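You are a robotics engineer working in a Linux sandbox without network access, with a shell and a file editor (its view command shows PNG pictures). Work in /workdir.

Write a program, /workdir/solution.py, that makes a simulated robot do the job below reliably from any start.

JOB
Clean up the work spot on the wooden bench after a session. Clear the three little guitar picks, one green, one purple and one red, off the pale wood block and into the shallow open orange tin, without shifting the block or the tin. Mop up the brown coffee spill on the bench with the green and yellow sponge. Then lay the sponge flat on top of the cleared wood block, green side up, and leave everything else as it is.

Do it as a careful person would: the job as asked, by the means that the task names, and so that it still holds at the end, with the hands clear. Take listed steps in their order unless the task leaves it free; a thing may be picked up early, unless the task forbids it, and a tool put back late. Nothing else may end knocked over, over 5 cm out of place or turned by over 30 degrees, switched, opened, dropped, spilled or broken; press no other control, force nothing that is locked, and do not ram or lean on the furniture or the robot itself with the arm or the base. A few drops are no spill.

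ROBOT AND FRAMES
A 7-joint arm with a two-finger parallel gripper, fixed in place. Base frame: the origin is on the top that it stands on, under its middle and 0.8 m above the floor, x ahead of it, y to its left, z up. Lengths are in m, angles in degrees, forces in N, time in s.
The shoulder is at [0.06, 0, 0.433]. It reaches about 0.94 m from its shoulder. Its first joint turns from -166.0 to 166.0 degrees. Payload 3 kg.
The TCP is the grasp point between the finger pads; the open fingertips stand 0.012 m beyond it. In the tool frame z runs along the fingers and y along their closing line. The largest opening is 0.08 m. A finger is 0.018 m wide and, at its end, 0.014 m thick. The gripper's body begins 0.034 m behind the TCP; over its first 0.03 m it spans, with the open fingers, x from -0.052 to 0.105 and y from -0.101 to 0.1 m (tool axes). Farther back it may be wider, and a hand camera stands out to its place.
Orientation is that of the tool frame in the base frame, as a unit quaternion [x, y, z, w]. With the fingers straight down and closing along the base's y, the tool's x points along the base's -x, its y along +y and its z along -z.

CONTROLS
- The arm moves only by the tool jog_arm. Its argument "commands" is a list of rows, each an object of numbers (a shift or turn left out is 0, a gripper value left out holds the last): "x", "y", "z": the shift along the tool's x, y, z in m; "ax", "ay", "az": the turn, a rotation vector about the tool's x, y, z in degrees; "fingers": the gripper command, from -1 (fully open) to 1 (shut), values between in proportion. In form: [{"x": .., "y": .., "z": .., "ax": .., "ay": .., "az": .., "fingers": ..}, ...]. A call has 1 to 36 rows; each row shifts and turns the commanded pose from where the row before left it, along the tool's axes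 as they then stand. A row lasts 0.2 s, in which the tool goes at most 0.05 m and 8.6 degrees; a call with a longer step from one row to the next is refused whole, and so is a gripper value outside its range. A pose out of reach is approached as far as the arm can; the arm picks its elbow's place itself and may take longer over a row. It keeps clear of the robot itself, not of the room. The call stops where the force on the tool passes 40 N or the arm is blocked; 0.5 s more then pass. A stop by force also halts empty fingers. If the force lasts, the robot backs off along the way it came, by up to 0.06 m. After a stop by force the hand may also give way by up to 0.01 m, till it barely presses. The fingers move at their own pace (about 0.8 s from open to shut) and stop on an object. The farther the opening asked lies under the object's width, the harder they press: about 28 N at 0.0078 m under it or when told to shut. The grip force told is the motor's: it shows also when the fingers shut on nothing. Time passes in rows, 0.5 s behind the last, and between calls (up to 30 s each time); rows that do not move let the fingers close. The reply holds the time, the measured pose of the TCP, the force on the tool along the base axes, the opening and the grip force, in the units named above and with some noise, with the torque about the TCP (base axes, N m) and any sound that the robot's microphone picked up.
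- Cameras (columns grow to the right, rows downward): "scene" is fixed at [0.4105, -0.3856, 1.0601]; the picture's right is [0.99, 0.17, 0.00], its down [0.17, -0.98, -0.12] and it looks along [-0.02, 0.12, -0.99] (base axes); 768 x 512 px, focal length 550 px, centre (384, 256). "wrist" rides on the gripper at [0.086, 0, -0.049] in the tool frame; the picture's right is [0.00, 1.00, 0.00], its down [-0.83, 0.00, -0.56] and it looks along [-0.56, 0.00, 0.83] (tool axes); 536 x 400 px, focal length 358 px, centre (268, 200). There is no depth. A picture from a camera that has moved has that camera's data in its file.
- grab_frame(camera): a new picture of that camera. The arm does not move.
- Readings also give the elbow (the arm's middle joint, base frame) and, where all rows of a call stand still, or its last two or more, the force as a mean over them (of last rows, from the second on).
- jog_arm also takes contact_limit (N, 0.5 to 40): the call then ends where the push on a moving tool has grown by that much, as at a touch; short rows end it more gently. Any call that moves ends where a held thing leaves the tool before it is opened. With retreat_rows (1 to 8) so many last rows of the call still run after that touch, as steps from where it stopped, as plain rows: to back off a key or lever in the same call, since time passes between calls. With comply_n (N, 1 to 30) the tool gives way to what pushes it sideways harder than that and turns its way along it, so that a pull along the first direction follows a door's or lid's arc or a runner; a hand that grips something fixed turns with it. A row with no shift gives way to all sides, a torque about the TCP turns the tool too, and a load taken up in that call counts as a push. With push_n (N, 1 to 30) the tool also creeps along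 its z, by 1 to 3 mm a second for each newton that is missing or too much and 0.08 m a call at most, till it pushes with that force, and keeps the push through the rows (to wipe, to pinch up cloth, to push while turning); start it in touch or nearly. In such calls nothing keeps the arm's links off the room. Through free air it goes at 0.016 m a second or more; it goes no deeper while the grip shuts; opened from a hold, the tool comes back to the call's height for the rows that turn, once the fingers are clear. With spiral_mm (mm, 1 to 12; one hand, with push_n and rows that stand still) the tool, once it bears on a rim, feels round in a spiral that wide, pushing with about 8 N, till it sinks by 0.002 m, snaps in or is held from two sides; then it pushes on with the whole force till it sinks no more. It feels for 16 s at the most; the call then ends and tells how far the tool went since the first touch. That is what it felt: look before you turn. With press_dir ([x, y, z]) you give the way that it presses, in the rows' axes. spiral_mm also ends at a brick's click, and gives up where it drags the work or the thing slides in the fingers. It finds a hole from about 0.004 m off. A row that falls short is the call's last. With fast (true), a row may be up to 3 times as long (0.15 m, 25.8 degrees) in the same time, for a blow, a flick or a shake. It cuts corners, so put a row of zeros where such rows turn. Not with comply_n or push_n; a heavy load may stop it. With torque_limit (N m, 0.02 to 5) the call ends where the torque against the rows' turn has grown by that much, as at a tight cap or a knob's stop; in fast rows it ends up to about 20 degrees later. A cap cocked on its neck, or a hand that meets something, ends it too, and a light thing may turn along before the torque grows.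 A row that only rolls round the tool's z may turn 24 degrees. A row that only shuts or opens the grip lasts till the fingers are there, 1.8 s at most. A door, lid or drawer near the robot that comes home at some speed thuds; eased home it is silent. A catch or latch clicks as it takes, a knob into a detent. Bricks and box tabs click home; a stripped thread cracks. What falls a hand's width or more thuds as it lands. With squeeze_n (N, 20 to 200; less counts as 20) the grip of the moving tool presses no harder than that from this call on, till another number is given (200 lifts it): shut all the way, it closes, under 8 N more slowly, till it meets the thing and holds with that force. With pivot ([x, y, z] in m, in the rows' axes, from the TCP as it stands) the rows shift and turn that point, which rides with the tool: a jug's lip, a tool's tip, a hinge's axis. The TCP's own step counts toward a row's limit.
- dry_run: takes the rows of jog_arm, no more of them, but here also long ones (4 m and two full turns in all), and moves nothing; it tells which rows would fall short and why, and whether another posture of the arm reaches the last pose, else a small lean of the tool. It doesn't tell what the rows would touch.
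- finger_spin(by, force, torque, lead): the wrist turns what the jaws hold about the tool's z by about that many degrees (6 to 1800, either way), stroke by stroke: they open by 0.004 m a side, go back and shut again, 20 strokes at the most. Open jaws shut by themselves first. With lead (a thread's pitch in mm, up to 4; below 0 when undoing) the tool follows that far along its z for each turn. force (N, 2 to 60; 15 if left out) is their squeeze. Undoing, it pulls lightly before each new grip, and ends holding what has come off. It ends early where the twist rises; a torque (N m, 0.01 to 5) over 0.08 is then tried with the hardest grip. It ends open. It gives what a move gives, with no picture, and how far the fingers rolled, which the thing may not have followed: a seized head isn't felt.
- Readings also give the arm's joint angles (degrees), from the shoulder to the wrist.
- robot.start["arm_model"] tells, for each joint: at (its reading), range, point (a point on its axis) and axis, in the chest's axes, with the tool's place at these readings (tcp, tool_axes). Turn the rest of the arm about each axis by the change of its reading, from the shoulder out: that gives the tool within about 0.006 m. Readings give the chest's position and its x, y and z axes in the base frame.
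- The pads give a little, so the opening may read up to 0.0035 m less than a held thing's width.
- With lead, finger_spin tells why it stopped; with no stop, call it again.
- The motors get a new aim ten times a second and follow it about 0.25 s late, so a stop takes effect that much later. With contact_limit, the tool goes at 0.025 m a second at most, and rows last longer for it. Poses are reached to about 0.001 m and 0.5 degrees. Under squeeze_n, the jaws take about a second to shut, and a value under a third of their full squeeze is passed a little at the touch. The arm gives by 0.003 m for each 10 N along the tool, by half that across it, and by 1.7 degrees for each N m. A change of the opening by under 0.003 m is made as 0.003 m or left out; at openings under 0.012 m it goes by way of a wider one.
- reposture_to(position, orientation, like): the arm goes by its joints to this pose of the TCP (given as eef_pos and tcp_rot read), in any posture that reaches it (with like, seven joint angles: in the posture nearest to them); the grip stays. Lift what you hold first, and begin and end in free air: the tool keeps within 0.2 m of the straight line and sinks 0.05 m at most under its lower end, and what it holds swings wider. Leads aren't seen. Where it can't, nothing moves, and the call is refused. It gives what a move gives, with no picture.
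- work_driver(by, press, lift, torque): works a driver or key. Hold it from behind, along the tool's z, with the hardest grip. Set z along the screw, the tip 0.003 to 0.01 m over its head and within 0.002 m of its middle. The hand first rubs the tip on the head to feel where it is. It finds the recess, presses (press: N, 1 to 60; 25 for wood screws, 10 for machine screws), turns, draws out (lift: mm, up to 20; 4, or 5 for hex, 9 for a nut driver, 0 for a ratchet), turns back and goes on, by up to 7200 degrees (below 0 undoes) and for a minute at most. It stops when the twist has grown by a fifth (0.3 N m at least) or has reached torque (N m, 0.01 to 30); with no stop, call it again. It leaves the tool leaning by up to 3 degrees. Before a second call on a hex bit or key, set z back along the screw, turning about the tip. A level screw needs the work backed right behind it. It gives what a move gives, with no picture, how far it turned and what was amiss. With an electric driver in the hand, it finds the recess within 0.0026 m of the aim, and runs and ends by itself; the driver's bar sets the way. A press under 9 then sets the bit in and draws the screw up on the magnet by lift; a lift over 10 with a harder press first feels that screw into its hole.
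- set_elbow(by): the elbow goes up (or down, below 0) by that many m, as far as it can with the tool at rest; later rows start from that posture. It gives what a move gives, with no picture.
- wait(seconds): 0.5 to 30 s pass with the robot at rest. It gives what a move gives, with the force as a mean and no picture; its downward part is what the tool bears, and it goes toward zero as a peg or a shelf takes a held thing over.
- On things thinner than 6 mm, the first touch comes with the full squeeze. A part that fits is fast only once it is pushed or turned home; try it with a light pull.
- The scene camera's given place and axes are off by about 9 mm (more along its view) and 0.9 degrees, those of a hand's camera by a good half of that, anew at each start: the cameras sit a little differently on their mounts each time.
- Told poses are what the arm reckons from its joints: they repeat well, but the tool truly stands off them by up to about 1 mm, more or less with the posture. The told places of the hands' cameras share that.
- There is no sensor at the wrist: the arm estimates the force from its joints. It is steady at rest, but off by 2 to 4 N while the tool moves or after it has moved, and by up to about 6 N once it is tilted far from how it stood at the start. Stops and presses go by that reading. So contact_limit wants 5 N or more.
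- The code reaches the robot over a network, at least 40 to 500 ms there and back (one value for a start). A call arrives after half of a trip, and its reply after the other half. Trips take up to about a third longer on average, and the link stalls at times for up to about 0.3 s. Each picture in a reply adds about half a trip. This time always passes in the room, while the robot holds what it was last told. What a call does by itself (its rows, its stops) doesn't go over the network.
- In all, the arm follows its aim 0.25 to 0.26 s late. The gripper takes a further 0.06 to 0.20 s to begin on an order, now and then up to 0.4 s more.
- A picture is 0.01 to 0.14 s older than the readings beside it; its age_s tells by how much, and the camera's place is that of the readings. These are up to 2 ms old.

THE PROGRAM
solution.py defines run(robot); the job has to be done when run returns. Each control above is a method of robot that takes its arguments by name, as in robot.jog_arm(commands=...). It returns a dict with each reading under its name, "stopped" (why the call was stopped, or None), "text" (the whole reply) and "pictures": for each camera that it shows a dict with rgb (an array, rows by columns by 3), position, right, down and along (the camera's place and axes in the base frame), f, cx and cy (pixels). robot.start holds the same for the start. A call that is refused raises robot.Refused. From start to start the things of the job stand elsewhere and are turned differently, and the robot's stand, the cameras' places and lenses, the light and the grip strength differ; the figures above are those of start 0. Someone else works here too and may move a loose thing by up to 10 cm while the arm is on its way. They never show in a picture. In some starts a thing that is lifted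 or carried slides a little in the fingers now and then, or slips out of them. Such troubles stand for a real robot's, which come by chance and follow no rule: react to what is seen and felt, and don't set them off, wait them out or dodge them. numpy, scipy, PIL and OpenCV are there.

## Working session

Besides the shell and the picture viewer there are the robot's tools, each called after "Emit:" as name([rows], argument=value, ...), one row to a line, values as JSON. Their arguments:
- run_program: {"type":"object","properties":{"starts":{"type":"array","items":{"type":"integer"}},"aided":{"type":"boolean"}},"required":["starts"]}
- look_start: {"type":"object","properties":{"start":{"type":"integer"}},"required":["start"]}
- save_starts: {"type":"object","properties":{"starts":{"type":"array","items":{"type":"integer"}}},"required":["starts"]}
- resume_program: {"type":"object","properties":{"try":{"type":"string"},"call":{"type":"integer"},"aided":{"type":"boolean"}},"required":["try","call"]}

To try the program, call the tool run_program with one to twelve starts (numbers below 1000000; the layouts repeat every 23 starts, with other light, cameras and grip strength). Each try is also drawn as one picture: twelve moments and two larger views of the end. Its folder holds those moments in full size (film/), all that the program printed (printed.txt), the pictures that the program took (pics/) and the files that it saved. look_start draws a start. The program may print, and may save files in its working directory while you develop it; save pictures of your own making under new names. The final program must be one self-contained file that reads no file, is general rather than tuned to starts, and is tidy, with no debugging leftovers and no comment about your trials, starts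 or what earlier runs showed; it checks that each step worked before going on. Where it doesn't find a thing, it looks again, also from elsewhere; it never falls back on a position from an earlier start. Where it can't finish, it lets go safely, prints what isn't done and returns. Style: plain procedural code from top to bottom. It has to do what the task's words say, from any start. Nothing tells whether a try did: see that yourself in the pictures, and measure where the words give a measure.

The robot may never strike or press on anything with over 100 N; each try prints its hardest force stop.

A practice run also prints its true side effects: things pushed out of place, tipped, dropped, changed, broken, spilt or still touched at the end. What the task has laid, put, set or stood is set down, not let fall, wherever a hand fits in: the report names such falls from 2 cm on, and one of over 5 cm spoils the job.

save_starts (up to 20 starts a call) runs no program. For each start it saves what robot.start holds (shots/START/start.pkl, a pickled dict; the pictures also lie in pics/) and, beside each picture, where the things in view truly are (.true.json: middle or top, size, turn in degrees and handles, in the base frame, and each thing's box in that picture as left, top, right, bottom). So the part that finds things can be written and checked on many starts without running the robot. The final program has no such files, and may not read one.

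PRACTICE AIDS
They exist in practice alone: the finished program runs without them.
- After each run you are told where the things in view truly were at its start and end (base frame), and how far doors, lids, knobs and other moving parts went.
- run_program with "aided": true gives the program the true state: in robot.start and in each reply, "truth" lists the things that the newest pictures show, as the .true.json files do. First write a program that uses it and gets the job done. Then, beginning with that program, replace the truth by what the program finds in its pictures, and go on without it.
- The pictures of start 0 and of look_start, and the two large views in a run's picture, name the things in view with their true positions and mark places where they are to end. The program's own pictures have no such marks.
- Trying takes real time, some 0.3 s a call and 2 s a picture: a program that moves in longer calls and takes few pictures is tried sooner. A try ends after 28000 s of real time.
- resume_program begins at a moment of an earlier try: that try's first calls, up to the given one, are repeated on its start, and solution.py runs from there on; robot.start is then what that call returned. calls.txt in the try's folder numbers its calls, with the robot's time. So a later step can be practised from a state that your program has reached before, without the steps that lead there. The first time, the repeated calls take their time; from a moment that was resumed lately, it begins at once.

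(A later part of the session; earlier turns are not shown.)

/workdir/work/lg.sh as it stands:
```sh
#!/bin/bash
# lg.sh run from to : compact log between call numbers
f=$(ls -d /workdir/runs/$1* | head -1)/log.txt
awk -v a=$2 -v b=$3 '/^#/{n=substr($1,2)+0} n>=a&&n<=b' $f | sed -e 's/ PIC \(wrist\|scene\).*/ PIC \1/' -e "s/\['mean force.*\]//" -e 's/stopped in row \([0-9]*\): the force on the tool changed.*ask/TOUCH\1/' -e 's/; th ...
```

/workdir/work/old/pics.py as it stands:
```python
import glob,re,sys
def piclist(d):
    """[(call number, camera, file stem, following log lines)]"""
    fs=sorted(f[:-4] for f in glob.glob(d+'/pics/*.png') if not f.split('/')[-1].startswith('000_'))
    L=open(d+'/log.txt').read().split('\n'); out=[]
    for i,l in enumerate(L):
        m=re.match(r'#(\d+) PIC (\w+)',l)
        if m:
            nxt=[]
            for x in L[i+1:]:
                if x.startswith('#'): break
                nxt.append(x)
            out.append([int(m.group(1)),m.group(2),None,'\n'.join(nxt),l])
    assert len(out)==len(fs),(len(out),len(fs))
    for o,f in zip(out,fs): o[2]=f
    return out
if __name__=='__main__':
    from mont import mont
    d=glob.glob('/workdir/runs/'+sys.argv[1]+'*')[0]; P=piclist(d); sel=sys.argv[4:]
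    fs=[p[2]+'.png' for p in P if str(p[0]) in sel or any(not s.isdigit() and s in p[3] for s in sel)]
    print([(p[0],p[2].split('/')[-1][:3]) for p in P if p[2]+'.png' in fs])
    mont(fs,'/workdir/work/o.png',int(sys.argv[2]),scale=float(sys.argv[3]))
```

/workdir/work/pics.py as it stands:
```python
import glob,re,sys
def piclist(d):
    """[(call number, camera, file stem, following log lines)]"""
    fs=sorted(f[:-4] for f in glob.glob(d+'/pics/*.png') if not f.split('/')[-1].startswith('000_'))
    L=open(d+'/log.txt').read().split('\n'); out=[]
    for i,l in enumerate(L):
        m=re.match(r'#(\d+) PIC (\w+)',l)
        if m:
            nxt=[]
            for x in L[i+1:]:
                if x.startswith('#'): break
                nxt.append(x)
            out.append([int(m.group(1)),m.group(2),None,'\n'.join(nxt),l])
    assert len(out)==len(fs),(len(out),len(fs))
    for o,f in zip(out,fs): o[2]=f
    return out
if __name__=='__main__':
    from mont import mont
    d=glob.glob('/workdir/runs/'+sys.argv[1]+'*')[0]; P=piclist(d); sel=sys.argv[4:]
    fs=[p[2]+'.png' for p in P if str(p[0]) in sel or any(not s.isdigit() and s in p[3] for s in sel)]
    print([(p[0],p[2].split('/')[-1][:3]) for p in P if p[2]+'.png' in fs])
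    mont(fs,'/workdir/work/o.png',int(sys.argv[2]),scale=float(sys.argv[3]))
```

Emit:
run_program(starts=[46,54,59,60,62,65,66,67], aided=true)

```text
start 46: the program ran to its end; ended at 305 s after 224 calls; force stops 0; side effects: none; picture: runs/018_start46/film.png
truly, at the start (base frame, m): guitar pick middle [0.433, -0.195, 0.046], turned -140.0 degrees; orange pick tin middle [0.309, -0.17, 0.01], turned 140.0 degrees; guitar pick middle [0.463, -0.244, 0.046], turned -45.0 degrees; guitar pick middle [0.499, -0.279, 0.046], turned -45.0 degrees; sponge middle [0.66, -0.528, 0.016]; wood block middle [0.465, -0.242, 0.023], turned -45.0 degrees; backup drive copy key middle [0.599, -0.129, 0.053], slid to -0.0 (shut 0.0, open 0.002); rechargeable cell middle [0.319, -0.053, 0.006], turned -45.0 degrees; backup drive erase key middle [0.648, -0.179, 0.053], slid to -0.0 (shut 0.0, open 0.002); egg shaker middle [0.613, -0.362, 0.02], turned -15.0 degrees; rechargeable cell middle [0.293, -0.028, 0.006], turned -45.0 degrees; rechargeable cell middle [0.268, -0.002, 0.006], turned -45.0 degrees; metronome tempo weight middle [0.751, -0.352, 0.14], slid to 0.04 (shut 0.0, open 0.075); backup drive middle [0.665, -0.113, 0.025], turned -45.0 degrees; rechargeable cell middle [0.242, 0.023, 0.006], turned -45.0 degrees; metronome release switch middle [0.733, -0.37, 0.036], turned to -7.0 degrees (shut -7.0, open 7.0)
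truly, at the end (base frame, m): orange pick tin middle [0.309, -0.17, 0.01], turned 140.0 degrees; guitar pick middle [0.323, -0.149, 0.005], turned -63.0 degrees; guitar pick middle [0.303, -0.159, 0.005], turned 26.0 degrees; sponge middle [0.464, -0.242, 0.061]; wood block middle [0.464, -0.242, 0.023], turned -45.0 degrees; backup drive copy key middle [0.599, -0.129, 0.053], slid to -0.0 (shut 0.0, open 0.002); backup drive erase key middle [0.648, -0.179, 0.053], slid to -0.0 (shut 0.0, open 0.002); egg shaker middle [0.613, -0.362, 0.02], turned -15.0 degrees; rechargeable cell middle [0.319, -0.053, 0.006], turned -45.0 degrees; backup drive middle [0.665, -0.113, 0.025], turned -45.0 degrees; rechargeable cell middle [0.293, -0.028, 0.006], turned -45.0 degrees; metronome tempo weight middle [0.751, -0.352, 0.14], slid to 0.04 (shut 0.0, open 0.075); rechargeable cell middle [0.268, -0.002, 0.006], turned -45.0 degrees; metronome release switch middle [0.733, -0.37, 0.036], turned to -7.0 degrees (shut -7.0, open 7.0); metronome pendulum middle [0.755, -0.348, 0.047], turned to -0.0 degrees (shut -32.0, open 32.0); rechargeable cell middle [0.242, 0.023, 0.006], turned -45.0 degrees
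truly, parts that move: backup drive copy key slides from 0 (shut) to 2 (open) mm: -0 at the start, -0 to -0 on the way, -0 at the end; backup drive erase key slides from 0 (shut) to 2 (open) mm: -0 at the start, -0 to -0 on the way, -0 at the end; metronome tempo weight slides from 0 (shut) to 75 (open) mm: 40 at the start, 40 to 40 on the way, 40 at the end; metronome release switch turns from -7 (shut) to 7 (open) degrees: -7 at the start, -7 to -7 on the way, -7 at the end; metronome pendulum turns from -32 (shut) to 32 (open) degrees: -0 at the start, -0 to -0 on the way, -0 at the end; cell tester test key slides from 0 (shut) to 2 (open) mm: -0 at the start, -0 to -0 on the way, -0 at the end; metronome winding key turns from 0 (shut) to 360 (open) degrees: 0 at the start, 0 to 0 on the way, 0 at the end
All done.
t 305.1 cpu 31

start 54: the program ran to its end; ended at 285 s after 171 calls; force stops 0; side effects: none; picture: runs/018_start54/film.png
truly, at the start (base frame, m): guitar pick middle [0.526, 0.078, 0.046], turned 0.0 degrees; orange pick tin middle [0.544, 0.181, 0.01], turned 0.0 degrees; guitar pick middle [0.576, 0.078, 0.046], turned 0.0 degrees; guitar pick middle [0.636, 0.093, 0.046], turned 145.0 degrees; sponge middle [0.54, -0.085, 0.016]; wood block middle [0.576, 0.08, 0.023], turned 0.0 degrees; rechargeable cell middle [0.339, 0.111, 0.006], turned 0.0 degrees; rechargeable cell middle [0.303, 0.111, 0.006], turned 0.0 degrees; rechargeable cell middle [0.267, 0.111, 0.006], turned 0.0 degrees; backup drive copy key middle [0.465, 0.282, 0.053], slid to -0.0 (shut 0.0, open 0.002); backup drive erase key middle [0.535, 0.282, 0.053], slid to -0.0 (shut 0.0, open 0.002); rechargeable cell middle [0.231, 0.111, 0.006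], turned 0.0 degrees; egg shaker middle [0.766, 0.1, 0.02], turned 30.0 degrees
truly, at the end (base frame, m): guitar pick middle [0.546, 0.156, 0.006], turned 22.0 degrees; orange pick tin middle [0.544, 0.181, 0.01], turned -1.0 degrees; guitar pick middle [0.54, 0.161, 0.005], turned -22.0 degrees; guitar pick middle [0.546, 0.19, 0.005], turned 158.0 degrees; sponge middle [0.576, 0.08, 0.061]; wood block middle [0.576, 0.08, 0.023], turned 0.0 degrees; backup drive erase key middle [0.535, 0.282, 0.053], slid to -0.0 (shut 0.0, open 0.002); backup drive copy key middle [0.465, 0.282, 0.053], slid to -0.0 (shut 0.0, open 0.002); egg shaker middle [0.766, 0.1, 0.02], turned 30.0 degrees; rechargeable cell middle [0.339, 0.111, 0.006], turned 0.0 degrees; rechargeable cell middle [0.303, 0.111, 0.006], turned 0.0 degrees; backup drive middle [0.5, 0.34, 0.025], turned 0.0 degrees; rechargeable cell middle [0.267, 0.111, 0.006], turned 0.0 degrees; metronome release switch middle [0.856, 0.179, 0.036], turned to -7.0 degrees (shut -7.0, open 7.0); metronome pendulum middle [0.856, 0.21, 0.047], turned to -0.0 degrees (shut -32.0, open 32.0); rechargeable cell middle [0.231, 0.111, 0.006], turned 0.0 degrees
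truly, parts that move: backup drive copy key slides from 0 (shut) to 2 (open) mm: -0 at the start, -0 to -0 on the way, -0 at the end; backup drive erase key slides from 0 (shut) to 2 (open) mm: -0 at the start, -0 to -0 on the way, -0 at the end; cell tester test key slides from 0 (shut) to 2 (open) mm: -0 at the start, -0 to -0 on the way, -0 at the end; metronome release switch turns from -7 (shut) to 7 (open) degrees: -7 at the start, -7 to -7 on the way, -7 at the end; metronome pendulum turns from -32 (shut) to 32 (open) degrees: -0 at the start, -0 to -0 on the way, -0 at the end
All done.
t 284.7 cpu 26

start 59: the program ran to its end; ended at 303 s after 202 calls; force stops 0; side effects: none; picture: runs/018_start59/film.png
truly, at the start (base frame, m): guitar pick middle [0.39, 0.128, 0.046], turned 0.0 degrees; orange pick tin middle [0.286, 0.252, 0.01], turned -179.0 degrees; guitar pick middle [0.44, 0.128, 0.046], turned 0.0 degrees; guitar pick middle [0.49, 0.115, 0.046], turned -91.0 degrees; sponge middle [0.546, -0.077, 0.016]; wood block middle [0.44, 0.13, 0.023], turned 0.0 degrees; backup drive erase key middle [0.485, 0.332, 0.053], slid to -0.0 (shut 0.0, open 0.002); backup drive copy key middle [0.415, 0.332, 0.053], slid to -0.0 (shut 0.0, open 0.002); metronome tempo weight middle [0.72, 0.255, 0.14], slid to 0.04 (shut 0.0, open 0.075); backup drive middle [0.45, 0.39, 0.025], turned 0.0 degrees; egg shaker middle [0.63, 0.15, 0.02], turned 30.0 degrees; metronome middle [0.72, 0.293, 0.11], turned 0.0 degrees; metronome pendulum middle [0.72, 0.26, 0.047], turned to -0.0 degrees (shut -32.0, open 32.0); metronome release switch middle [0.72, 0.229, 0.036], turned to -7.0 degrees (shut -7.0, open 7.0); metronome winding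 key middle [0.793, 0.312, 0.04], turned to 0.0 degrees (shut 0.0, open 360.0); rechargeable cell middle [0.203, 0.16, 0.006], turned 0.0 degrees
truly, at the end (base frame, m): sponge middle [0.441, 0.128, 0.061]; wood block middle [0.442, 0.13, 0.023], turned 0.0 degrees; backup drive erase key middle [0.485, 0.332, 0.053], slid to -0.0 (shut 0.0, open 0.002); egg shaker middle [0.63, 0.15, 0.02], turned 30.0 degrees; rechargeable cell middle [0.203, 0.16, 0.006], turned 0.0 degrees; rechargeable cell middle [0.167, 0.16, 0.006], turned 0.0 degrees; backup drive middle [0.45, 0.39, 0.025], turned 0.0 degrees; metronome tempo weight middle [0.72, 0.255, 0.14], slid to 0.04 (shut 0.0, open 0.075); rechargeable cell middle [0.131, 0.16, 0.006], turned 0.0 degrees; metronome release switch middle [0.72, 0.229, 0.036], turned to -7.0 degrees (shut -7.0, open 7.0); metronome pendulum middle [0.72, 0.26, 0.047], turned to -0.0 degrees (shut -32.0, open 32.0); metronome middle [0.72, 0.293, 0.11], turned 0.0 degrees; mug middle [0.19, 0.45, 0.048], turned 40.0 degrees; metronome winding key middle [0.793, 0.312, 0.04], turned to 0.0 degrees (shut 0.0, open 360.0)
truly, parts that move: backup drive erase key slides from 0 (shut) to 2 (open) mm: -0 at the start, -0 to -0 on the way, -0 at the end; backup drive copy key slides from 0 (shut) to 2 (open) mm: -0 at the start, -0 to -0 on the way, -0 at the end; metronome tempo weight slides from 0 (shut) to 75 (open) mm: 40 at the start, 40 to 40 on the way, 40 at the end; metronome pendulum turns from -32 (shut) to 32 (open) degrees: -0 at the start, -0 to -0 on the way, -0 at the end; metronome release switch turns from -7 (shut) to 7 (open) degrees: -7 at the start, -7 to -7 on the way, -7 at the end; metronome winding key turns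 from 0 (shut) to 360 (open) degrees: 0 at the start, 0 to 0 on the way, 0 at the end
All done.
t 302.4 cpu 27

start 60: the program ran to its end; ended at 148 s after 106 calls; force stops 0; side effects: none; picture: runs/018_start60/film.png
truly, at the start (base frame, m): guitar pick middle [0.533, 0.145, 0.046], turned 171.0 degrees; orange pick tin middle [0.433, -0.013, 0.01], turned 35.0 degrees; guitar pick middle [0.502, 0.128, 0.046], turned 0.0 degrees; guitar pick middle [0.568, 0.123, 0.046], turned 64.0 degrees; sponge middle [0.803, 0.022, 0.016]; wood block middle [0.502, 0.13, 0.023], turned 0.0 degrees; backup drive erase key middle [0.485, 0.332, 0.053], slid to -0.0 (shut 0.0, open 0.002); egg shaker middle [0.692, 0.15, 0.02], turned 30.0 degrees; metronome tempo weight middle [0.782, 0.255, 0.14], slid to 0.04 (shut 0.0, open 0.075); metronome release switch middle [0.782, 0.229, 0.036], turned to -7.0 degrees (shut -7.0, open 7.0); metronome pendulum middle [0.782, 0.26, 0.047], turned to -0.0 degrees (shut -32.0, open 32.0); backup drive middle [0.45, 0.39, 0.025], turned 0.0 degrees; metronome middle [0.782, 0.293, 0.11], turned 0.0 degrees; rechargeable cell middle [0.265, 0.161, 0.006], turned 0.0 degrees; rechargeable cell middle [0.229, 0.161, 0.006], turned 0.0 degrees; rechargeable cell middle [0.193, 0.161, 0.006], turned 0.0 degrees
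truly, at the end (base frame, m): guitar pick middle [0.526, 0.072, 0.001], turned -89.0 degrees; orange pick tin middle [0.433, -0.013, 0.01], turned 35.0 degrees; guitar pick middle [0.449, -0.013, 0.005], turned -32.0 degrees; guitar pick middle [0.425, 0.002, 0.005], turned 58.0 degrees; sponge middle [0.803, 0.022, 0.016]; wood block middle [0.503, 0.129, 0.023], turned 0.0 degrees; backup drive erase key middle [0.485, 0.332, 0.053], slid to -0.0 (shut 0.0, open 0.002); egg shaker middle [0.692, 0.15, 0.02], turned 30.0 degrees; backup drive copy key middle [0.415, 0.332, 0.053], slid to -0.0 (shut 0.0, open 0.002); rechargeable cell middle [0.265, 0.161, 0.006], turned 0.0 degrees; backup drive middle [0.45, 0.39, 0.025], turned 0.0 degrees; metronome tempo weight middle [0.782, 0.255, 0.14], slid to 0.04 (shut 0.0, open 0.075); rechargeable cell middle [0.229, 0.161, 0.006], turned 0.0 degrees; metronome release switch middle [0.782, 0.229, 0.036], turned to -7.0 degrees (shut -7.0, open 7.0); rechargeable cell middle [0.193, 0.161, 0.006], turned 0.0 degrees; metronome pendulum middle [0.782, 0.26, 0.047], turned to -0.0 degrees (shut -32.0, open 32.0)
truly, parts that move: backup drive erase key slides from 0 (shut) to 2 (open) mm: -0 at the start, -0 to -0 on the way, -0 at the end; metronome tempo weight slides from 0 (shut) to 75 (open) mm: 40 at the start, 40 to 40 on the way, 40 at the end; metronome release switch turns from -7 (shut) to 7 (open) degrees: -7 at the start, -7 to -7 on the way, -7 at the end; metronome pendulum turns from -32 (shut) to 32 (open) degrees: -0 at the start, -0 to -0 on the way, -0 at the end; metronome winding key turns from 0 (shut) to 360 (open) degrees: 0 at the start, 0 to 0 on the way, 0 at the end; backup drive copy key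 slides from 0 (shut) to 2 (open) mm: -0 at the start, -0 to -0 on the way, -0 at the end
Stopped, as the fingers can't get at a pick.
Not done, or not seen to be: putting all picks into the tin; mopping up the spill; laying the sponge on the block.
t 148.0 cpu 19

start 62: the program ran to its end; ended at 323 s after 200 calls; force stops 0; side effects: none; picture: runs/018_start62/film.png
truly, at the start (base frame, m): guitar pick middle [0.386, -0.205, 0.046], turned -45.0 degrees; orange pick tin middle [0.366, -0.088, 0.01], turned -36.0 degrees; guitar pick middle [0.422, -0.24, 0.046], turned -45.0 degrees; guitar pick middle [0.44, -0.269, 0.046], turned 35.0 degrees; sponge middle [0.51, -0.623, 0.016]; wood block middle [0.423, -0.239, 0.023], turned -45.0 degrees
truly, at the end (base frame, m): orange pick tin middle [0.366, -0.088, 0.01], turned -36.0 degrees; sponge middle [0.424, -0.24, 0.061]; wood block middle [0.424, -0.24, 0.023], turned -45.0 degrees; backup drive copy key middle [0.528, -0.058, 0.053], slid to -0.0 (shut 0.0, open 0.002); backup drive erase key middle [0.578, -0.108, 0.053], slid to -0.0 (shut 0.0, open 0.002); egg shaker middle [0.571, -0.359, 0.02], turned -15.0 degrees; backup drive middle [0.594, -0.042, 0.025], turned -45.0 degrees; metronome tempo weight middle [0.709, -0.349, 0.14], slid to 0.04 (shut 0.0, open 0.075); rechargeable cell middle [0.226, 0.001, 0.006], turned -45.0 degrees; metronome release switch middle [0.691, -0.366, 0.036], turned to -7.0 degrees (shut -7.0, open 7.0); metronome pendulum middle [0.713, -0.345, 0.047], turned to -0.0 degrees (shut -32.0, open 32.0); metronome middle [0.736, -0.322, 0.11], turned -45.0 degrees; rechargeable cell middle [0.2, 0.027, 0.006], turned -45.0 degrees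; cell tester test key middle [0.163, 0.098, 0.031], slid to -0.0 (shut 0.0, open 0.002)
truly, parts that move: backup drive copy key slides from 0 (shut) to 2 (open) mm: -0 at the start, -0 to -0 on the way, -0 at the end; backup drive erase key slides from 0 (shut) to 2 (open) mm: -0 at the start, -0 to -0 on the way, -0 at the end; metronome tempo weight slides from 0 (shut) to 75 (open) mm: 40 at the start, 40 to 40 on the way, 40 at the end; metronome release switch turns from -7 (shut) to 7 (open) degrees: -7 at the start, -7 to -7 on the way, -7 at the end; metronome pendulum turns from -32 (shut) to 32 (open) degrees: -0 at the start, -0 to -0 on the way, -0 at the end; cell tester test key slides from 0 (shut) to 2 (open) mm: -0 at the start, -0 to -0 on the way, -0 at the end; cell charger refresh key slides from 0 (shut) to 2 (open) mm: -0 at the start, -0 to -0 on the way, -0 at the end
All done.
t 323.0 cpu 26

start 65: the program ran to its end; ended at 252 s after 194 calls; force stops 1, the hardest at 40 N; side effects: none; picture: runs/018_start65/film.png
truly, at the start (base frame, m): guitar pick middle [0.39, 0.123, 0.046], turned -107.0 degrees; orange pick tin middle [0.282, 0.124, 0.01], turned 175.0 degrees; guitar pick middle [0.43, 0.128, 0.046], turned 0.0 degrees; guitar pick middle [0.461, 0.118, 0.046], turned 173.0 degrees; sponge middle [0.712, 0.015, 0.016]; wood block middle [0.43, 0.13, 0.023], turned 0.0 degrees
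truly, at the end (base frame, m): guitar pick middle [0.292, 0.119, 0.005], turned -118.0 degrees; orange pick tin middle [0.282, 0.124, 0.01], turned 175.0 degrees; sponge middle [0.431, 0.129, 0.061]; wood block middle [0.43, 0.13, 0.023], turned 0.0 degrees; backup drive copy key middle [0.415, 0.332, 0.053], slid to -0.0 (shut 0.0, open 0.002); backup drive erase key middle [0.485, 0.332, 0.053], slid to -0.0 (shut 0.0, open 0.002); egg shaker middle [0.62, 0.15, 0.02], turned 30.0 degrees; backup drive middle [0.45, 0.39, 0.025], turned 0.0 degrees; metronome tempo weight middle [0.71, 0.255, 0.14], slid to 0.04 (shut 0.0, open 0.075); rechargeable cell middle [0.121, 0.161, 0.006], turned 0.0 degrees; metronome release switch middle [0.71, 0.229, 0.036], turned to -7.0 degrees (shut -7.0, open 7.0); metronome pendulum middle [0.71, 0.26, 0.047], turned to -0.0 degrees (shut -32.0, open 32.0); metronome middle [0.71, 0.293, 0.11], turned 0.0 degrees; mug middle [0.19, 0.45, 0.048], turned 40.0 degrees
truly, parts that move: metronome tempo weight slides from 0 (shut) to 75 (open) mm: 40 at the start, 40 to 40 on the way, 40 at the end; backup drive copy key slides from 0 (shut) to 2 (open) mm: -0 at the start, -0 to -0 on the way, -0 at the end; backup drive erase key slides from 0 (shut) to 2 (open) mm: -0 at the start, -0 to -0 on the way, -0 at the end; metronome release switch turns from -7 (shut) to 7 (open) degrees: -7 at the start, -7 to -7 on the way, -7 at the end; metronome pendulum turns from -32 (shut) to 32 (open) degrees: -0 at the start, -0 to -0 on the way, -0 at the end; metronome winding key turns from 0 (shut) to 360 (open) degrees: 0 at the start, 0 to 0 on the way, 0 at the end
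All done.
t 252.4 cpu 28

start 66: the program ran to its end; ended at 286 s after 187 calls; force stops 0; side effects: none; picture: runs/018_start66/film.png
truly, at the start (base frame, m): guitar pick middle [0.395, 0.124, 0.046], turned -94.0 degrees; orange pick tin middle [0.262, 0.267, 0.01], turned -159.0 degrees; guitar pick middle [0.443, 0.128, 0.046], turned 0.0 degrees; guitar pick middle [0.504, 0.141, 0.046], turned 151.0 degrees; sponge middle [0.417, -0.052, 0.016]; wood block middle [0.443, 0.13, 0.023], turned 0.0 degrees; mug middle [0.19, 0.45, 0.048], turned 40.0 degrees; backup drive copy key middle [0.415, 0.332, 0.053], slid to -0.0 (shut 0.0, open 0.002); rechargeable cell middle [0.206, 0.161, 0.006], turned 0.0 degrees; rechargeable cell middle [0.17, 0.161, 0.006], turned 0.0 degrees; backup drive erase key middle [0.485, 0.332, 0.053], slid to -0.0 (shut 0.0, open 0.002); backup drive middle [0.45, 0.39, 0.025], turned 0.0 degrees; rechargeable cell middle [0.134, 0.161, 0.006], turned 0.0 degrees; cell tester middle [0.003, 0.2, 0.014], turned 0.0 degrees; backup drive plug middle [0.52, 0.629, 0.15], turned 0.0 degrees
truly, at the end (base frame, m): orange pick tin middle [0.262, 0.267, 0.01], turned -159.0 degrees; sponge middle [0.444, 0.128, 0.061]; wood block middle [0.445, 0.13, 0.023], turned 0.0 degrees; backup drive copy key middle [0.415, 0.332, 0.053], slid to -0.0 (shut 0.0, open 0.002); backup drive erase key middle [0.485, 0.332, 0.053], slid to -0.0 (shut 0.0, open 0.002); egg shaker middle [0.633, 0.15, 0.02], turned 30.0 degrees; backup drive middle [0.45, 0.39, 0.025], turned 0.0 degrees; metronome release switch middle [0.723, 0.229, 0.036], turned to -7.0 degrees (shut -7.0, open 7.0); metronome pendulum middle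 [0.723, 0.26, 0.047], turned to -0.0 degrees (shut -32.0, open 32.0); metronome middle [0.723, 0.293, 0.11], turned 0.0 degrees; mug middle [0.19, 0.45, 0.048], turned 40.0 degrees
truly, parts that move: backup drive copy key slides from 0 (shut) to 2 (open) mm: -0 at the start, -0 to -0 on the way, -0 at the end; backup drive erase key slides from 0 (shut) to 2 (open) mm: -0 at the start, -0 to -0 on the way, -0 at the end; metronome release switch turns from -7 (shut) to 7 (open) degrees: -7 at the start, -7 to -7 on the way, -7 at the end; metronome pendulum turns from -32 (shut) to 32 (open) degrees: -0 at the start, -0 to -0 on the way, -0 at the end; cell charger refresh key slides from 0 (shut) to 2 (open) mm: -0 at the start, -0 to -0 on the way, -0 at the end
All done.
t 285.4 cpu 25

start 67: the program ran to its end; ended at 366 s after 212 calls; force stops 0; side effects: none; picture: runs/018_start67/film.png
truly, at the start (base frame, m): guitar pick middle [0.41, 0.115, 0.046], turned 86.0 degrees; orange pick tin middle [0.415, 0.234, 0.01], turned -59.0 degrees; guitar pick middle [0.458, 0.128, 0.046], turned 0.0 degrees; guitar pick middle [0.491, 0.126, 0.046], turned 130.0 degrees; sponge middle [0.705, -0.085, 0.016]; wood block middle [0.458, 0.13, 0.023], turned 0.0 degrees; egg shaker middle [0.648, 0.15, 0.02], turned 30.0 degrees; metronome tempo weight middle [0.738, 0.255, 0.14], slid to 0.04 (shut 0.0, open 0.075); metronome release switch middle [0.738, 0.229, 0.036], turned to -7.0 degrees (shut -7.0, open 7.0); metronome pendulum middle [0.738, 0.26, 0.047], turned to -0.0 degrees (shut -32.0, open 32.0); backup drive erase key middle [0.485, 0.332, 0.053], slid to -0.0 (shut 0.0, open 0.002); metronome middle [0.738, 0.293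, 0.11], turned 0.0 degrees; backup drive copy key middle [0.415, 0.332, 0.053], slid to -0.0 (shut 0.0, open 0.002); metronome winding key middle [0.811, 0.312, 0.04], turned to 0.0 degrees (shut 0.0, open 360.0); backup drive middle [0.45, 0.39, 0.025], turned 0.0 degrees; rechargeable cell middle [0.221, 0.161, 0.006], turned 0.0 degrees
truly, at the end (base frame, m): guitar pick middle [0.417, 0.222, 0.005], turned 54.0 degrees; orange pick tin middle [0.415, 0.234, 0.01], turned -59.0 degrees; guitar pick middle [0.394, 0.222, 0.006], turned 98.0 degrees; guitar pick middle [0.424, 0.242, 0.006], turned 144.0 degrees; sponge middle [0.457, 0.13, 0.061]; wood block middle [0.458, 0.13, 0.023], turned 0.0 degrees; backup drive copy key middle [0.415, 0.332, 0.053], slid to -0.0 (shut 0.0, open 0.002); backup drive erase key middle [0.485, 0.332, 0.053], slid to -0.0 (shut 0.0, open 0.002); egg shaker middle [0.648, 0.15, 0.02], turned 30.0 degrees; backup drive middle [0.45, 0.39, 0.025], turned 0.0 degrees; metronome tempo weight middle [0.738, 0.255, 0.14], slid to 0.04 (shut 0.0, open 0.075); metronome release switch middle [0.738, 0.229, 0.036], turned to -7.0 degrees (shut -7.0, open 7.0); metronome pendulum middle [0.738, 0.26, 0.047], turned to -0.0 degrees (shut -32.0, open 32.0); metronome middle [0.738, 0.293, 0.11], turned 0.0 degrees; mug middle [0.19, 0.45, 0.048], turned 40.0 degrees
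truly, parts that move: metronome tempo weight slides from 0 (shut) to 75 (open) mm: 40 at the start, 40 to 40 on the way, 40 at the end; metronome release switch turns from -7 (shut) to 7 (open) degrees: -7 at the start, -7 to -7 on the way, -7 at the end; metronome pendulum turns from -32 (shut) to 32 (open) degrees: -0 at the start, -0 to -0 on the way, -0 at the end; backup drive erase key slides from 0 (shut) to 2 (open) mm: -0 at the start, -0 to -0 on the way, -0 at the end; backup drive copy key slides from 0 (shut) to 2 (open) mm: -0 at the start, -0 to -0 on the way, -0 at the end; metronome winding key turns from 0 (shut) to 360 (open) degrees: 0 at the start, 0 to 0 on the way, 0 at the end
All done.
t 365.6 cpu 28
```

```bash
cd /workdir/work; python3 summ.py 018; ./lg.sh 018_start60 78 110 190
```

```text
018_start46 (10.2) h P h P h P nospi@143 SHIFT G G W B (9.9) D | in tin:3 bl1 tin0 sp0 z0.061 wz0.020
018_start54 (9.0) h P h P h P G W B (10.2) D | in tin:3 bl0 tin0 sp0 z0.061 wz0.018
018_start59 (10.0) h P h P h P G W B (8.6) D | in tin:3 bl2 tin0 sp2 z0.061 wz0.019
018_start60 (9.8) h P h P slip@72 h P h | in tin:2 bl1 tin0 sp319 z0.016 
018_start62 (9.7) h P h P h P G W B (10.2) D | in tin:3 bl1 tin0 sp0 z0.061 wz0.018
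018_start65 (10.2) h P h P h P G shift@146 shift@147 shift@148 W B (10.5) D | in tin:3 bl0 tin0 sp1 z0.061 wz0.017
018_start66 (10.7) h P h P h P G W B (10.4) D | in tin:3 bl2 tin0 sp2 z0.061 wz0.022
018_start67 (10.4) h P h P h P nospi@133 G W B (10.6) D | in tin:3 bl0 tin0 sp1 z0.061 wz0.019
#78 repo 0  t112.0 [0.5011,0.134,0.1649] y247 p-0 F [-3.4,0.7,-0.1] op 0.08 g 0.1 q [16,17,1,144,-1,18,-50]   
#79 2  t113.2 [0.5009,0.1325,0.1077] y247 p-0 F [-1.4,-0.2,-1.1] op 0.08 g 0.1 q [16,27,1,142,-2,11,-49]   
#80 PIC wrist
  = loose_picks  -> [{yaw:90.3,z:0,mf:0.1284,colour:green,on_wood:True,xy:[0.5237,0.0722]},{yaw:360,z:0.045,mf:0.1366,colour:purple,on_wood:True,xy:[0.5019,0.1314]}]
  = pinch purple [[0.5009,0.1335,0.0573,607.0356,0.0,0.0],0.02439,0.1367] skew 23
  = hover_over_pick  -> {yaw:360,z:0.045,mf:0.1366,colour:purple,on_wood:True,xy:[0.5019,0.1314],pinch:[0.5009,0.1335,0.0573,607.0356,0.0,0.0],width:0.02439}
>> take_pick
#81 1  t115.7 [0.5006,0.1325,0.1078] y247 p-0 F [-1.9,-0.3,-1.5] op 0.0313 g 0.1 q [16,27,1,142,-2,11,-49]   
#82 3  t117.1 [0.5018,0.1341,0.064] y247 p-0 F [-1.2,-0.4,-1.4] op 0.0313 g 0.1 q [16,35,0,138,-2,6,-48]   
#83 13  cont t119.9 [0.5005,0.1338,0.0574] y247 p-0 F [-1.2,-2.4,-1.4] op 0.0313 g 0.1 q [16,36,0,138,-2,5,-48] TOUCH10  
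#84 1  t121.1 [0.5004,0.1339,0.0575] y247 p-0 F [-0.9,-2.7,-1.4] op 0.0235 g 10.6 q [16,36,0,138,-2,5,-48]   
#85 2  t122.3 [0.5007,0.1337,0.0876] y247 p-0 F [0.9,-0.1,-0.5] op 0.0235 g 9.8 q [16,31,1,140,-2,8,-48]   
  = take_pick  -> None
>> put_pick
#86 2  t123.5 [0.4997,0.1338,0.1298] y247 p-0 F [-1.5,-0.9,-1.2] op 0.0235 g 10.2 q [15,23,1,143,-2,14,-48]   
#87 repo 0  t124.7 [0.4791,0.0712,0.1297] y239 p0 F [-0.8,-1.4,-2.2] op 0.0235 g 9.7 q [10,20,0,149,0,10,-49]   
#88 repo 0  t126.3 [0.4126,-0.0301,0.1301] y223 p-0 F [-0.5,0.2,-1.1] op 0.0235 g 9.5 q [-5,15,0,162,0,3,-48]   
#89 PIC wrist
  = see_tin  -> {xy:[0.4326,-0.0123],yaw:125.2,z:0,mf:0.7957}
  = plan_release  -> [0.4481,-0.01,0.0183,215.2311,0.0,0.0]
#90 repo 0  t128.4 [0.4483,-0.0099,0.1297] y216 p-0 F [-1.1,-0.1,-1.7] op 0.0235 g 9.8 q [-2,18,0,156,0,7,-37]   
#91 2  t129.6 [0.4481,-0.0099,0.0785] y215 p0 F [-1.2,-0.1,-1.3] op 0.0235 g 10.1 q [-1,29,0,152,0,-1,-36]   
#92 PIC wrist
  = see_tin  -> {xy:[0.4336,-0.0121],yaw:125,z:0,cut:True,mf:0.5554}
#93 1  t131.1 [0.4479,-0.01,0.0433] y215 p-0 F [0.6,0.1,-0.1] op 0.0235 g 10.0 q [-2,36,0,149,-1,-5,-36]   
#94 6  cont t133.1 [0.4478,-0.0101,0.0185] y216 p0 F [0.6,0.1,-1.0] op 0.0235 g 9.6 q [-1,41,0,147,-1,-7,-36]   
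#95 1  t134.5 [0.4479,-0.0101,0.0183] y216 p0 F [0.6,0.1,-0.7] op 0.0316 g 0.0 q [-1,41,0,147,-1,-7,-36]   
#96 2  t135.7 [0.4477,-0.0099,0.0434] y216 p0 F [0.4,-0.6,0.7] op 0.0316 g 0.0 q [-1,36,0,149,-1,-5,-36]   
#97 2  t136.9 [0.4478,-0.0105,0.0786] y216 p0 F [-0.2,-0.5,-2.3] op 0.0316 g 0.0 q [-1,29,0,152,-1,-1,-36]   
#98 1  t138.5 [0.448,-0.0106,0.0784] y216 p0 F [-0.3,-0.5,-2.0] op 0.08 g 0.0 q [-1,29,0,152,-1,-1,-36]   
#99 2  t139.8 [0.4481,-0.0103,0.1305] y216 p0 F [-0.4,-0.2,-0.4] op 0.08 g 0.1 q [-2,18,0,156,-1,7,-36]   
#100 repo 0  t140.9 [0.4115,-0.027,0.1301] y215 p-0 F [-0.1,-0.1,-0.2] op 0.08 g 0.1 q [-6,15,1,162,-1,3,-39]   
#101 PIC wrist
  = see_tin  -> {xy:[0.4326,-0.0122],yaw:125.2,z:0,mf:0.7956}
  = loose_picks  -> [{yaw:89.77,z:0,mf:0.3654,colour:green,on_wood:True,xy:[0.5232,0.0724]}]
  = put_pick  -> None
#102 1  t142.8 [0.4113,-0.0271,0.1655] y215 p-0 F [0.4,0.6,-2.5] op 0.08 g 0.1 q [-7,7,2,164,0,9,-39]   
#103 repo 0  t143.9 [0.4313,-0.0034,0.1649] y219 p-0 F [-0.8,-1.9,-0.4] op 0.08 g 0.0 q [-4,9,3,160,-2,11,-38]   
#104 repo 0  t145.5 [0.4913,0.1147,0.1647] y236 p-0 F [-0.1,-0.7,-1.5] op 0.08 g 0.1 q [14,16,1,147,0,17,-41]   
#105 PIC wrist
  = loose_picks  -> [{yaw:90.27,z:0,mf:0.1626,colour:green,on_wood:True,xy:[0.524,0.0722]}]
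>> hover_over_pick
  = pinch green [[0.5264,0.0722,0.0123,91.2655,0.0,0.0],0.03,inf] skew 89
  = pinch green [[0.5264,0.0722,0.0123,91.2655,0.0,0.0],0.03,inf] skew 89
>> let_go
#106 2  t148.0 [0.4911,0.1145,0.1999] y236 p-0 F [-0.3,0.3,-1.9] op 0.08 g 0.1 q [14,10,1,148,0,22,-41]   
  = let_go  -> None
```

```bash
cd /workdir/work; ./lg.sh 018_start65 136 175 200; ./lg.sh 018_start60 66 76 200
```

```text
#136 repo 0  t156.9 [0.5908,-0.0478,0.1298] y-32 p0 F [-0.7,1.1,-1.8] op 0.0794 g 0.1 q [-7,30,1,129,-2,21,-151]   
#137 repo 0  t158.6 [0.7267,0.0016,0.1298] y-26 p-0 F [-0.8,2.0,-2.1] op 0.0794 g 0.0 q [-2,46,2,98,-3,37,-152]   
#138 PIC wrist
  = see_sponge  -> {xy:[0.713,0.0154],yaw:78.99,z:0,mf:0.9927}
  = grasp {0:3.81,15:1.751,25:2.735,-12:1.09} [[0.713,0.0154,0.024,258.9897,-12.0,0.0],1.471]
>> grasp_sponge
#139 repo 0  t160.0 [0.7236,0.005,0.1297] y-41 p-0 F [-0.8,1.9,-0.9] op 0.0794 g 0.0 q [0,45,0,99,0,36,-139]   
#140 repo 0  t161.6 [0.7183,0.0098,0.1297] y-71 p-0 F [-0.4,1.9,-2.1] op 0.0794 g 0.0 q [0,44,1,100,-1,35,-107]   
#141 repo 0  t163.0 [0.7127,0.0158,0.1295] y259 p-0 F [0.6,1.1,-1.0] op 0.0794 g 0.0 q [1,44,1,102,-1,35,-77]   
#142 2  t164.2 [0.713,0.0154,0.094] y259 p-12 F [1.5,1.2,0.9] op 0.0794 g 0.1 q [-10,49,11,101,7,30,-89]   
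#143 PIC wrist
  = see_sponge  -> {xy:[0.7125,0.0152],yaw:79.25,z:0,mf:0.8418}
#144 2  t165.3 [0.7135,0.0149,0.0598] y259 p-12 F [-0.2,0.1,-1.3] op 0.0794 g 0.2 q [-11,53,11,99,8,27,-90]   
#145 8  cont t167.5 [0.7123,0.0162,0.0232] y259 p-12 F [-0.2,0.0,-1.2] op 0.0794 g 0.0 q [-10,58,11,95,7,25,-90]   
#146 1  t169.7 [0.712,0.0158,0.0235] y259 p-12 F [0.9,0.4,1.2] op 0.0359 g 7.7 q [-10,58,11,96,7,25,-90] stopped in row 1: the held thing left the tool
  = grasp_sponge  -> None
#147 2  t171.0 [0.712,0.0153,0.0585] y259 p-12 F [1.0,1.9,-3.1] op 0.0355 g 8.7 q [-11,53,11,99,7,27,-89] stopped in row 2: the held thing left the tool
#148 1  t171.5 [0.712,0.0153,0.0584] y259 p-12 F [0.8,1.8,-3.1] op 0.0352 g 8.8 q [-11,53,11,99,7,27,-89] stopped in row 1: the held thing left the tool
#149 1  t172.3 [0.7121,0.0153,0.0584] y259 p-12 F [0.8,1.7,-3.2] op 0.0352 g 8.7 q [-11,53,11,99,7,27,-89]   
  = take_sponge  -> None
  = plan_wipe [arr(382,2),-12] -> [arr(13,6),0.09787]
>> wipe
#150 3  t174.1 [0.7115,0.0157,0.1731] y259 p-0 F [0.5,2.7,-2.1] op 0.0352 g 9.1 q [0,38,2,103,-2,38,-76]   
#151 repo 0  t175.3 [0.6444,-0.014,0.1737] y264 p-0 F [-0.1,2.4,-0.8] op 0.0352 g 8.2 q [-1,30,-1,119,1,31,-86]   
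#152 repo 0  t177.0 [0.5047,-0.0523,0.1733] y-85 p0 F [2.0,1.9,-0.7] op 0.0352 g 8.7 q [-8,15,1,147,-1,19,-100]   
#153 repo 0  t178.4 [0.3651,-0.0651,0.174] y-75 p0 F [1.2,1.5,-2.1] op 0.0352 g 8.9 q [-14,0,2,171,0,8,-117]   
#154 4  t179.8 [0.3047,-0.0522,0.0538] y-75 p-12 F [-0.3,3.5,-0.6] op 0.0352 g 8.6 q [-43,34,24,167,18,-12,-145]   
#155 11  cont t182.8 [0.3051,-0.0526,0.0224] y-75 p-12 F [1.3,4.0,2.7] op 0.0353 g 9.2 q [-41,43,20,163,16,-17,-145] TOUCH11  
#156 36  push pres t190.6 [0.2849,-0.0674,0.0182] y-75 p-12 F [-1.6,4.0,5.9] op 0.0353 g 8.8 q [-43,43,15,165,6,-18,-141]   
#157 3  push pres t191.7 [0.3045,-0.0541,0.0183] y-75 p-12 F [-3.0,-3.9,6.5] op 0.0353 g 9.0 q [-39,43,17,163,8,-17,-138]   
#158 36  push pres t199.5 [0.2845,-0.0651,0.0174] y-75 p-12 F [-3.4,2.5,4.2] op 0.0353 g 9.3 q [-40,43,12,165,-2,-19,-134]   
#159 3  push pres t200.7 [0.3051,-0.0517,0.018] y-75 p-12 F [-0.3,0.4,4.2] op 0.0353 g 8.9 q [-37,43,13,163,0,-18,-132]   
#160 36  push pres t208.5 [0.2845,-0.0664,0.0175] y-75 p-12 F [-4.2,2.9,6.9] op 0.0353 g 9.4 q [-38,43,8,165,-9,-18,-129]   
#161 3  push pres t209.6 [0.3048,-0.053,0.0178] y-75 p-12 F [-4.1,-4.0,6.2] op 0.0353 g 9.3 q [-35,43,10,163,-7,-17,-126]   
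#162 2  t210.6 [0.3045,-0.0519,0.0509] y-75 p-12 F [1.2,1.0,-1.2] op 0.0352 g 8.4 q [-38,34,13,167,-9,-13,-124]   
  = wipe  -> True
#163 4  t212.1 [0.3658,-0.0645,0.1702] y-75 p-0 F [0.4,2.1,-1.1] op 0.0352 g 8.9 q [-34,2,21,171,-3,8,-115]   
#164 repo 0  t213.4 [0.3655,-0.0639,0.1699] y-83 p0 F [0.2,0.8,-1.8] op 0.0352 g 8.1 q [-10,2,-2,171,0,7,-108]   
#165 repo 0  t214.9 [0.3663,-0.0583,0.1705] y246 p-0 F [-1.6,2.2,-2.6] op 0.0352 g 8.2 q [-7,1,-3,171,2,8,-78]   
#166 repo 0  t216.4 [0.3671,-0.0529,0.1698] y215 p-0 F [-1.2,1.6,-0.4] op 0.0352 g 8.5 q [-5,2,-5,171,1,8,-45]   
#167 repo 0  t218.0 [0.3685,-0.048,0.1704] y184 p0 F [0.9,0.8,-1.2] op 0.0352 g 8.3 q [-2,2,-7,171,0,8,-13]   
#168 PIC wrist
#169 repo 0  t219.4 [0.3678,-0.0492,0.1699] y199 p0 F [-0.6,1.1,0.1] op 0.0352 g 8.1 q [-3,2,-6,171,0,8,-28]   
#170 repo 0  t220.8 [0.3677,-0.0516,0.1703] y229 p-0 F [0.3,3.2,-1.4] op 0.0352 g 8.8 q [-6,2,-4,171,1,8,-59]   
#171 repo 0  t222.3 [0.3671,-0.0539,0.1699] y258 p-0 F [0.4,3.6,-0.9] op 0.0352 g 8.4 q [-8,2,-2,171,1,8,-89]   
#172 PIC wrist
  = see_stain  -> 0
  = see_stain  -> 0
  = mop_spill  -> True
>> lay_sponge
>> find_block
#173 2  t223.8 [0.3735,-0.0554,0.2256] y259 p-0 F [-0.9,1.2,-2.4] op 0.0352 g 8.8 q [-8,-12,-2,171,-1,22,-88]   
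#174 repo 0  t224.9 [0.4053,0.0056,0.2252] y262 p-0 F [0.6,2.0,-2.4] op 0.0352 g 9.2 q [-2,-8,3,166,1,22,-82]   
#175 repo 0  t226.4 [0.4296,0.1532,0.2249] y-90 p0 F [-2.8,1.3,-1.6] op 0.0352 g 8.4 q [19,0,4,156,0,24,-68]   
#66 2  t95.3 [0.5347,0.1422,0.1069] y234 p0 F [-0.2,0.2,-1.2] op 0.0798 g 0.1 q [17,30,0,135,0,15,-38]   
#67 PIC wrist
  = loose_picks  -> [{yaw:360.1,z:0.045,mf:0.116,colour:purple,on_wood:True,xy:[0.5016,0.1311]},{yaw:171.5,z:0.045,mf:0.1405,colour:green,on_wood:True,xy:[0.5324,0.1423]}]
  = pinch green [[0.5341,0.1418,0.0573,234.5089,0.0,0.0],0.02509,1.709] skew 27
  = hover_over_pick  -> {yaw:171.5,z:0.045,mf:0.1405,colour:green,on_wood:True,xy:[0.5324,0.1423],pinch:[0.5341,0.1418,0.0573,234.5089,0.0,0.0],width:0.02509}
>> take_pick
#68 1  t97.7 [0.5345,0.1421,0.1071] y234 p0 F [-0.2,0.0,-0.9] op 0.0322 g 0.1 q [17,30,0,135,0,15,-38]   
#69 3  t99.1 [0.5339,0.1421,0.0642] y235 p-0 F [0.4,0.4,-2.7] op 0.0322 g 0.0 q [17,37,0,132,0,10,-38]   
#70 12  cont t101.9 [0.5347,0.1419,0.0574] y235 p-0 F [-0.8,-1.0,-0.7] op 0.0322 g 0.0 q [16,38,0,132,0,10,-38] TOUCH10  
#71 1  t103.0 [0.534,0.1414,0.0573] y235 p-0 F [-1.6,0.1,-0.7] op 0.0238 g 7.1 q [16,38,0,132,0,10,-38]   
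#72 2  t104.5 [0.5344,0.1419,0.0874] y235 p-0 F [-0.4,0.4,-1.2] op 0.022 g 0.0 q [16,34,0,134,0,12,-38] stopped in row 2: the held thing left the tool
#73 1  t105.5 [0.5338,0.1407,0.0874] y235 p-0 F [-1.4,-1.5,-1.6] op 0.022 g 0.1 q [16,33,0,134,0,12,-38]   
  = take_pick  -> None
>> put_pick
  = put_pick  -> None
#74 1  t107.1 [0.5339,0.1408,0.0874] y235 p-0 F [-1.6,-1.5,-1.8] op 0.08 g 0.1 q [16,33,0,134,0,12,-38]   
#75 2  t108.3 [0.534,0.1413,0.1652] y235 p-0 F [-0.6,-0.1,-1.7] op 0.08 g 0.1 q [16,21,1,138,-1,21,-38]   
#76 repo 0  t109.6 [0.4905,0.1143,0.165] y235 p-0 F [0.8,0.5,-2.0] op 0.08 g 0.0 q [14,16,1,147,0,17,-39]   
```

```bash
cd /workdir/work; ./lg.sh 018_start65 175 200 220; python3 pics.py 018_start60 3 0.9 67 80 105
```

```text
#175 repo 0  t226.4 [0.4296,0.1532,0.2249] y-90 p0 F [-2.8,1.3,-1.6] op 0.0352 g 8.4 q [19,0,4,156,0,24,-68]   
#176 PIC wrist
#177 repo 0  t227.8 [0.4298,0.1489,0.2246] y254 p-0 F [-1.6,2.7,-0.8] op 0.0352 g 8.5 q [18,0,4,157,0,24,-52]   
#178 repo 0  t229.3 [0.4304,0.1406,0.2247] y222 p-0 F [-1.1,3.1,-0.3] op 0.0352 g 9.0 q [17,-1,4,157,0,24,-21]   
#179 repo 0  t230.8 [0.4308,0.1321,0.2249] y191 p-0 F [0.0,0.0,-0.8] op 0.0352 g 8.9 q [16,-1,4,158,0,24,9]   
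#180 repo 0  t232.4 [0.4308,0.1243,0.2249] y158 p0 F [0.3,2.0,-0.8] op 0.0352 g 9.2 q [14,-2,4,158,1,23,40]   
#181 repo 0  t233.8 [0.4306,0.116,0.2246] y126 p-0 F [0.8,-0.1,-1.8] op 0.0352 g 8.6 q [13,-2,4,159,0,23,71]   
#182 repo 0  t235.5 [0.4293,0.1074,0.2246] y95 p-0 F [0.4,3.9,0.7] op 0.0352 g 8.4 q [11,-2,5,159,0,23,102]   
#183 PIC wrist
  = fit_block  -> {xy:[0.4288,0.1295],yaw:0,z:0,score:10.54}
  = find_block  -> True
>> set_sponge_down
#184 repo 0  t238.5 [0.4296,0.1134,0.2248] y118 p-0 F [0.2,1.7,-0.7] op 0.0352 g 8.8 q [12,-2,5,159,0,23,79]   
#185 repo 0  t239.9 [0.4294,0.1214,0.2243] y149 p-0 F [0.4,2.1,-1.6] op 0.0352 g 8.8 q [14,-2,5,158,1,23,49]   
#186 repo 0  t241.4 [0.4288,0.1296,0.2243] y180 p-0 F [0.3,0.7,-1.5] op 0.0352 g 9.0 q [15,-2,5,158,0,23,20]   
#187 4  t242.8 [0.4284,0.13,0.0997] y180 p-12 F [-0.1,1.0,-0.1] op 0.0352 g 8.1 q [36,28,-17,158,-12,-16,34]   
#188 12  cont t245.8 [0.43,0.1293,0.0649] y180 p-12 F [-2.1,1.7,1.1] op 0.0353 g 9.2 q [35,37,-15,154,-11,-22,35] TOUCH12  
#189 1  t247.6 [0.43,0.1294,0.0648] y180 p-13 F [0.9,1.4,-1.9] op 0.0798 g 0.1 q [35,37,-15,154,-11,-22,35]   
#190 2  t248.6 [0.4287,0.1301,0.1035] y180 p-12 F [-1.3,3.2,-1.5] op 0.0798 g 0.0 q [36,28,-17,158,-12,-16,34]   
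  = set_sponge_down  -> True
#191 2  t249.6 [0.4292,0.1292,0.1752] y180 p-12 F [1.0,0.2,-1.4] op 0.0798 g 0.1 q [45,10,-26,163,-10,-4,30]   
#192 repo 0  t251.2 [0.403,0.1298,0.1747] y180 p-0 F [-0.2,0.2,-0.3] op 0.0798 g 0.0 q [21,6,0,162,0,12,20]   
#193 PIC wrist
  = see_sponge  -> {xy:[0.43,0.1292],yaw:179.8,z:0.045,mf:0.7121}
  = lay_sponge  -> True
>> let_go
#194 2  t252.4 [0.4027,0.1297,0.1997] y180 p-0 F [-0.7,0.8,-2.0] op 0.0798 g 0.1 q [21,0,0,162,0,17,20]   
  = let_go  -> None
[(67, '082'), (80, '098'), (105, '128')]
```

View /workdir/work/o.png

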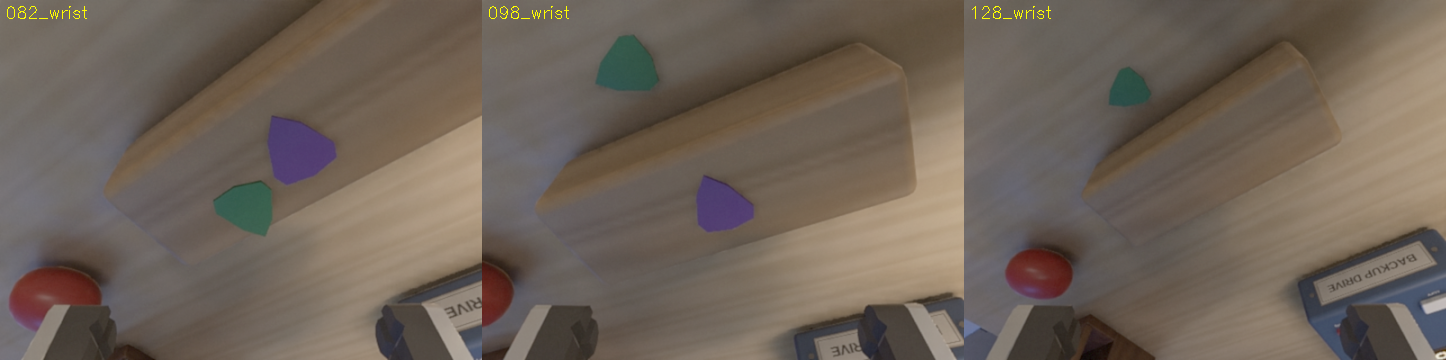

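```bash
cd /workdir/work; grep -n "stopped" ../runs/018_start65/log.txt | grep -v "force on the tool changed" | cut -c1-260; grep -n "F \[" ../runs/018_start65/log.txt | python3 -c "
import sys,re,numpy as np
for l in sys.stdin:
    f=np.array(eval(re.search(r'F (\[.*?\])',l).group(1)))
    if np.linalg.norm(f)>9: print(l[:260])
"; grep -c . ../runs/018_start65/calls.txt; grep -i "stop" ../runs/018_start65/calls.txt | head -20
```

```text
118:#73 jog_ 1  t89.5 [0.4299, 0.1372, 0.0571] y-71 p-0 F [0.0, 2.2, 0.1] op 0.0236 g 14.0 q [20, 33, 0, 149, 0, -2, -89] stopped in row 1: the force on the tool passed its limit at 40 N (the   ['mean force: [0.29, -0.22, 1.25]']
231:#146 jog_ 1  t169.7 [0.712, 0.0158, 0.0235] y259 p-12 F [0.9, 0.4, 1.2] op 0.0359 g 7.7 q [-10, 58, 11, 96, 7, 25, -90] stopped in row 1: the held thing left the tool; the commanded pose is   ['mean force: [-0.2, 1.27, -1.05]']
233:#147 jog_ 2  t171.0 [0.712, 0.0153, 0.0585] y259 p-12 F [1.0, 1.9, -3.1] op 0.0355 g 8.7 q [-11, 53, 11, 99, 7, 27, -89] stopped in row 2: the held thing left the tool; the commanded pose is   
234:#148 jog_ 1  t171.5 [0.712, 0.0153, 0.0584] y259 p-12 F [0.8, 1.8, -3.1] op 0.0352 g 8.8 q [-11, 53, 11, 99, 7, 27, -89] stopped in row 1: the held thing left the tool; the commanded pose is   
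194
```

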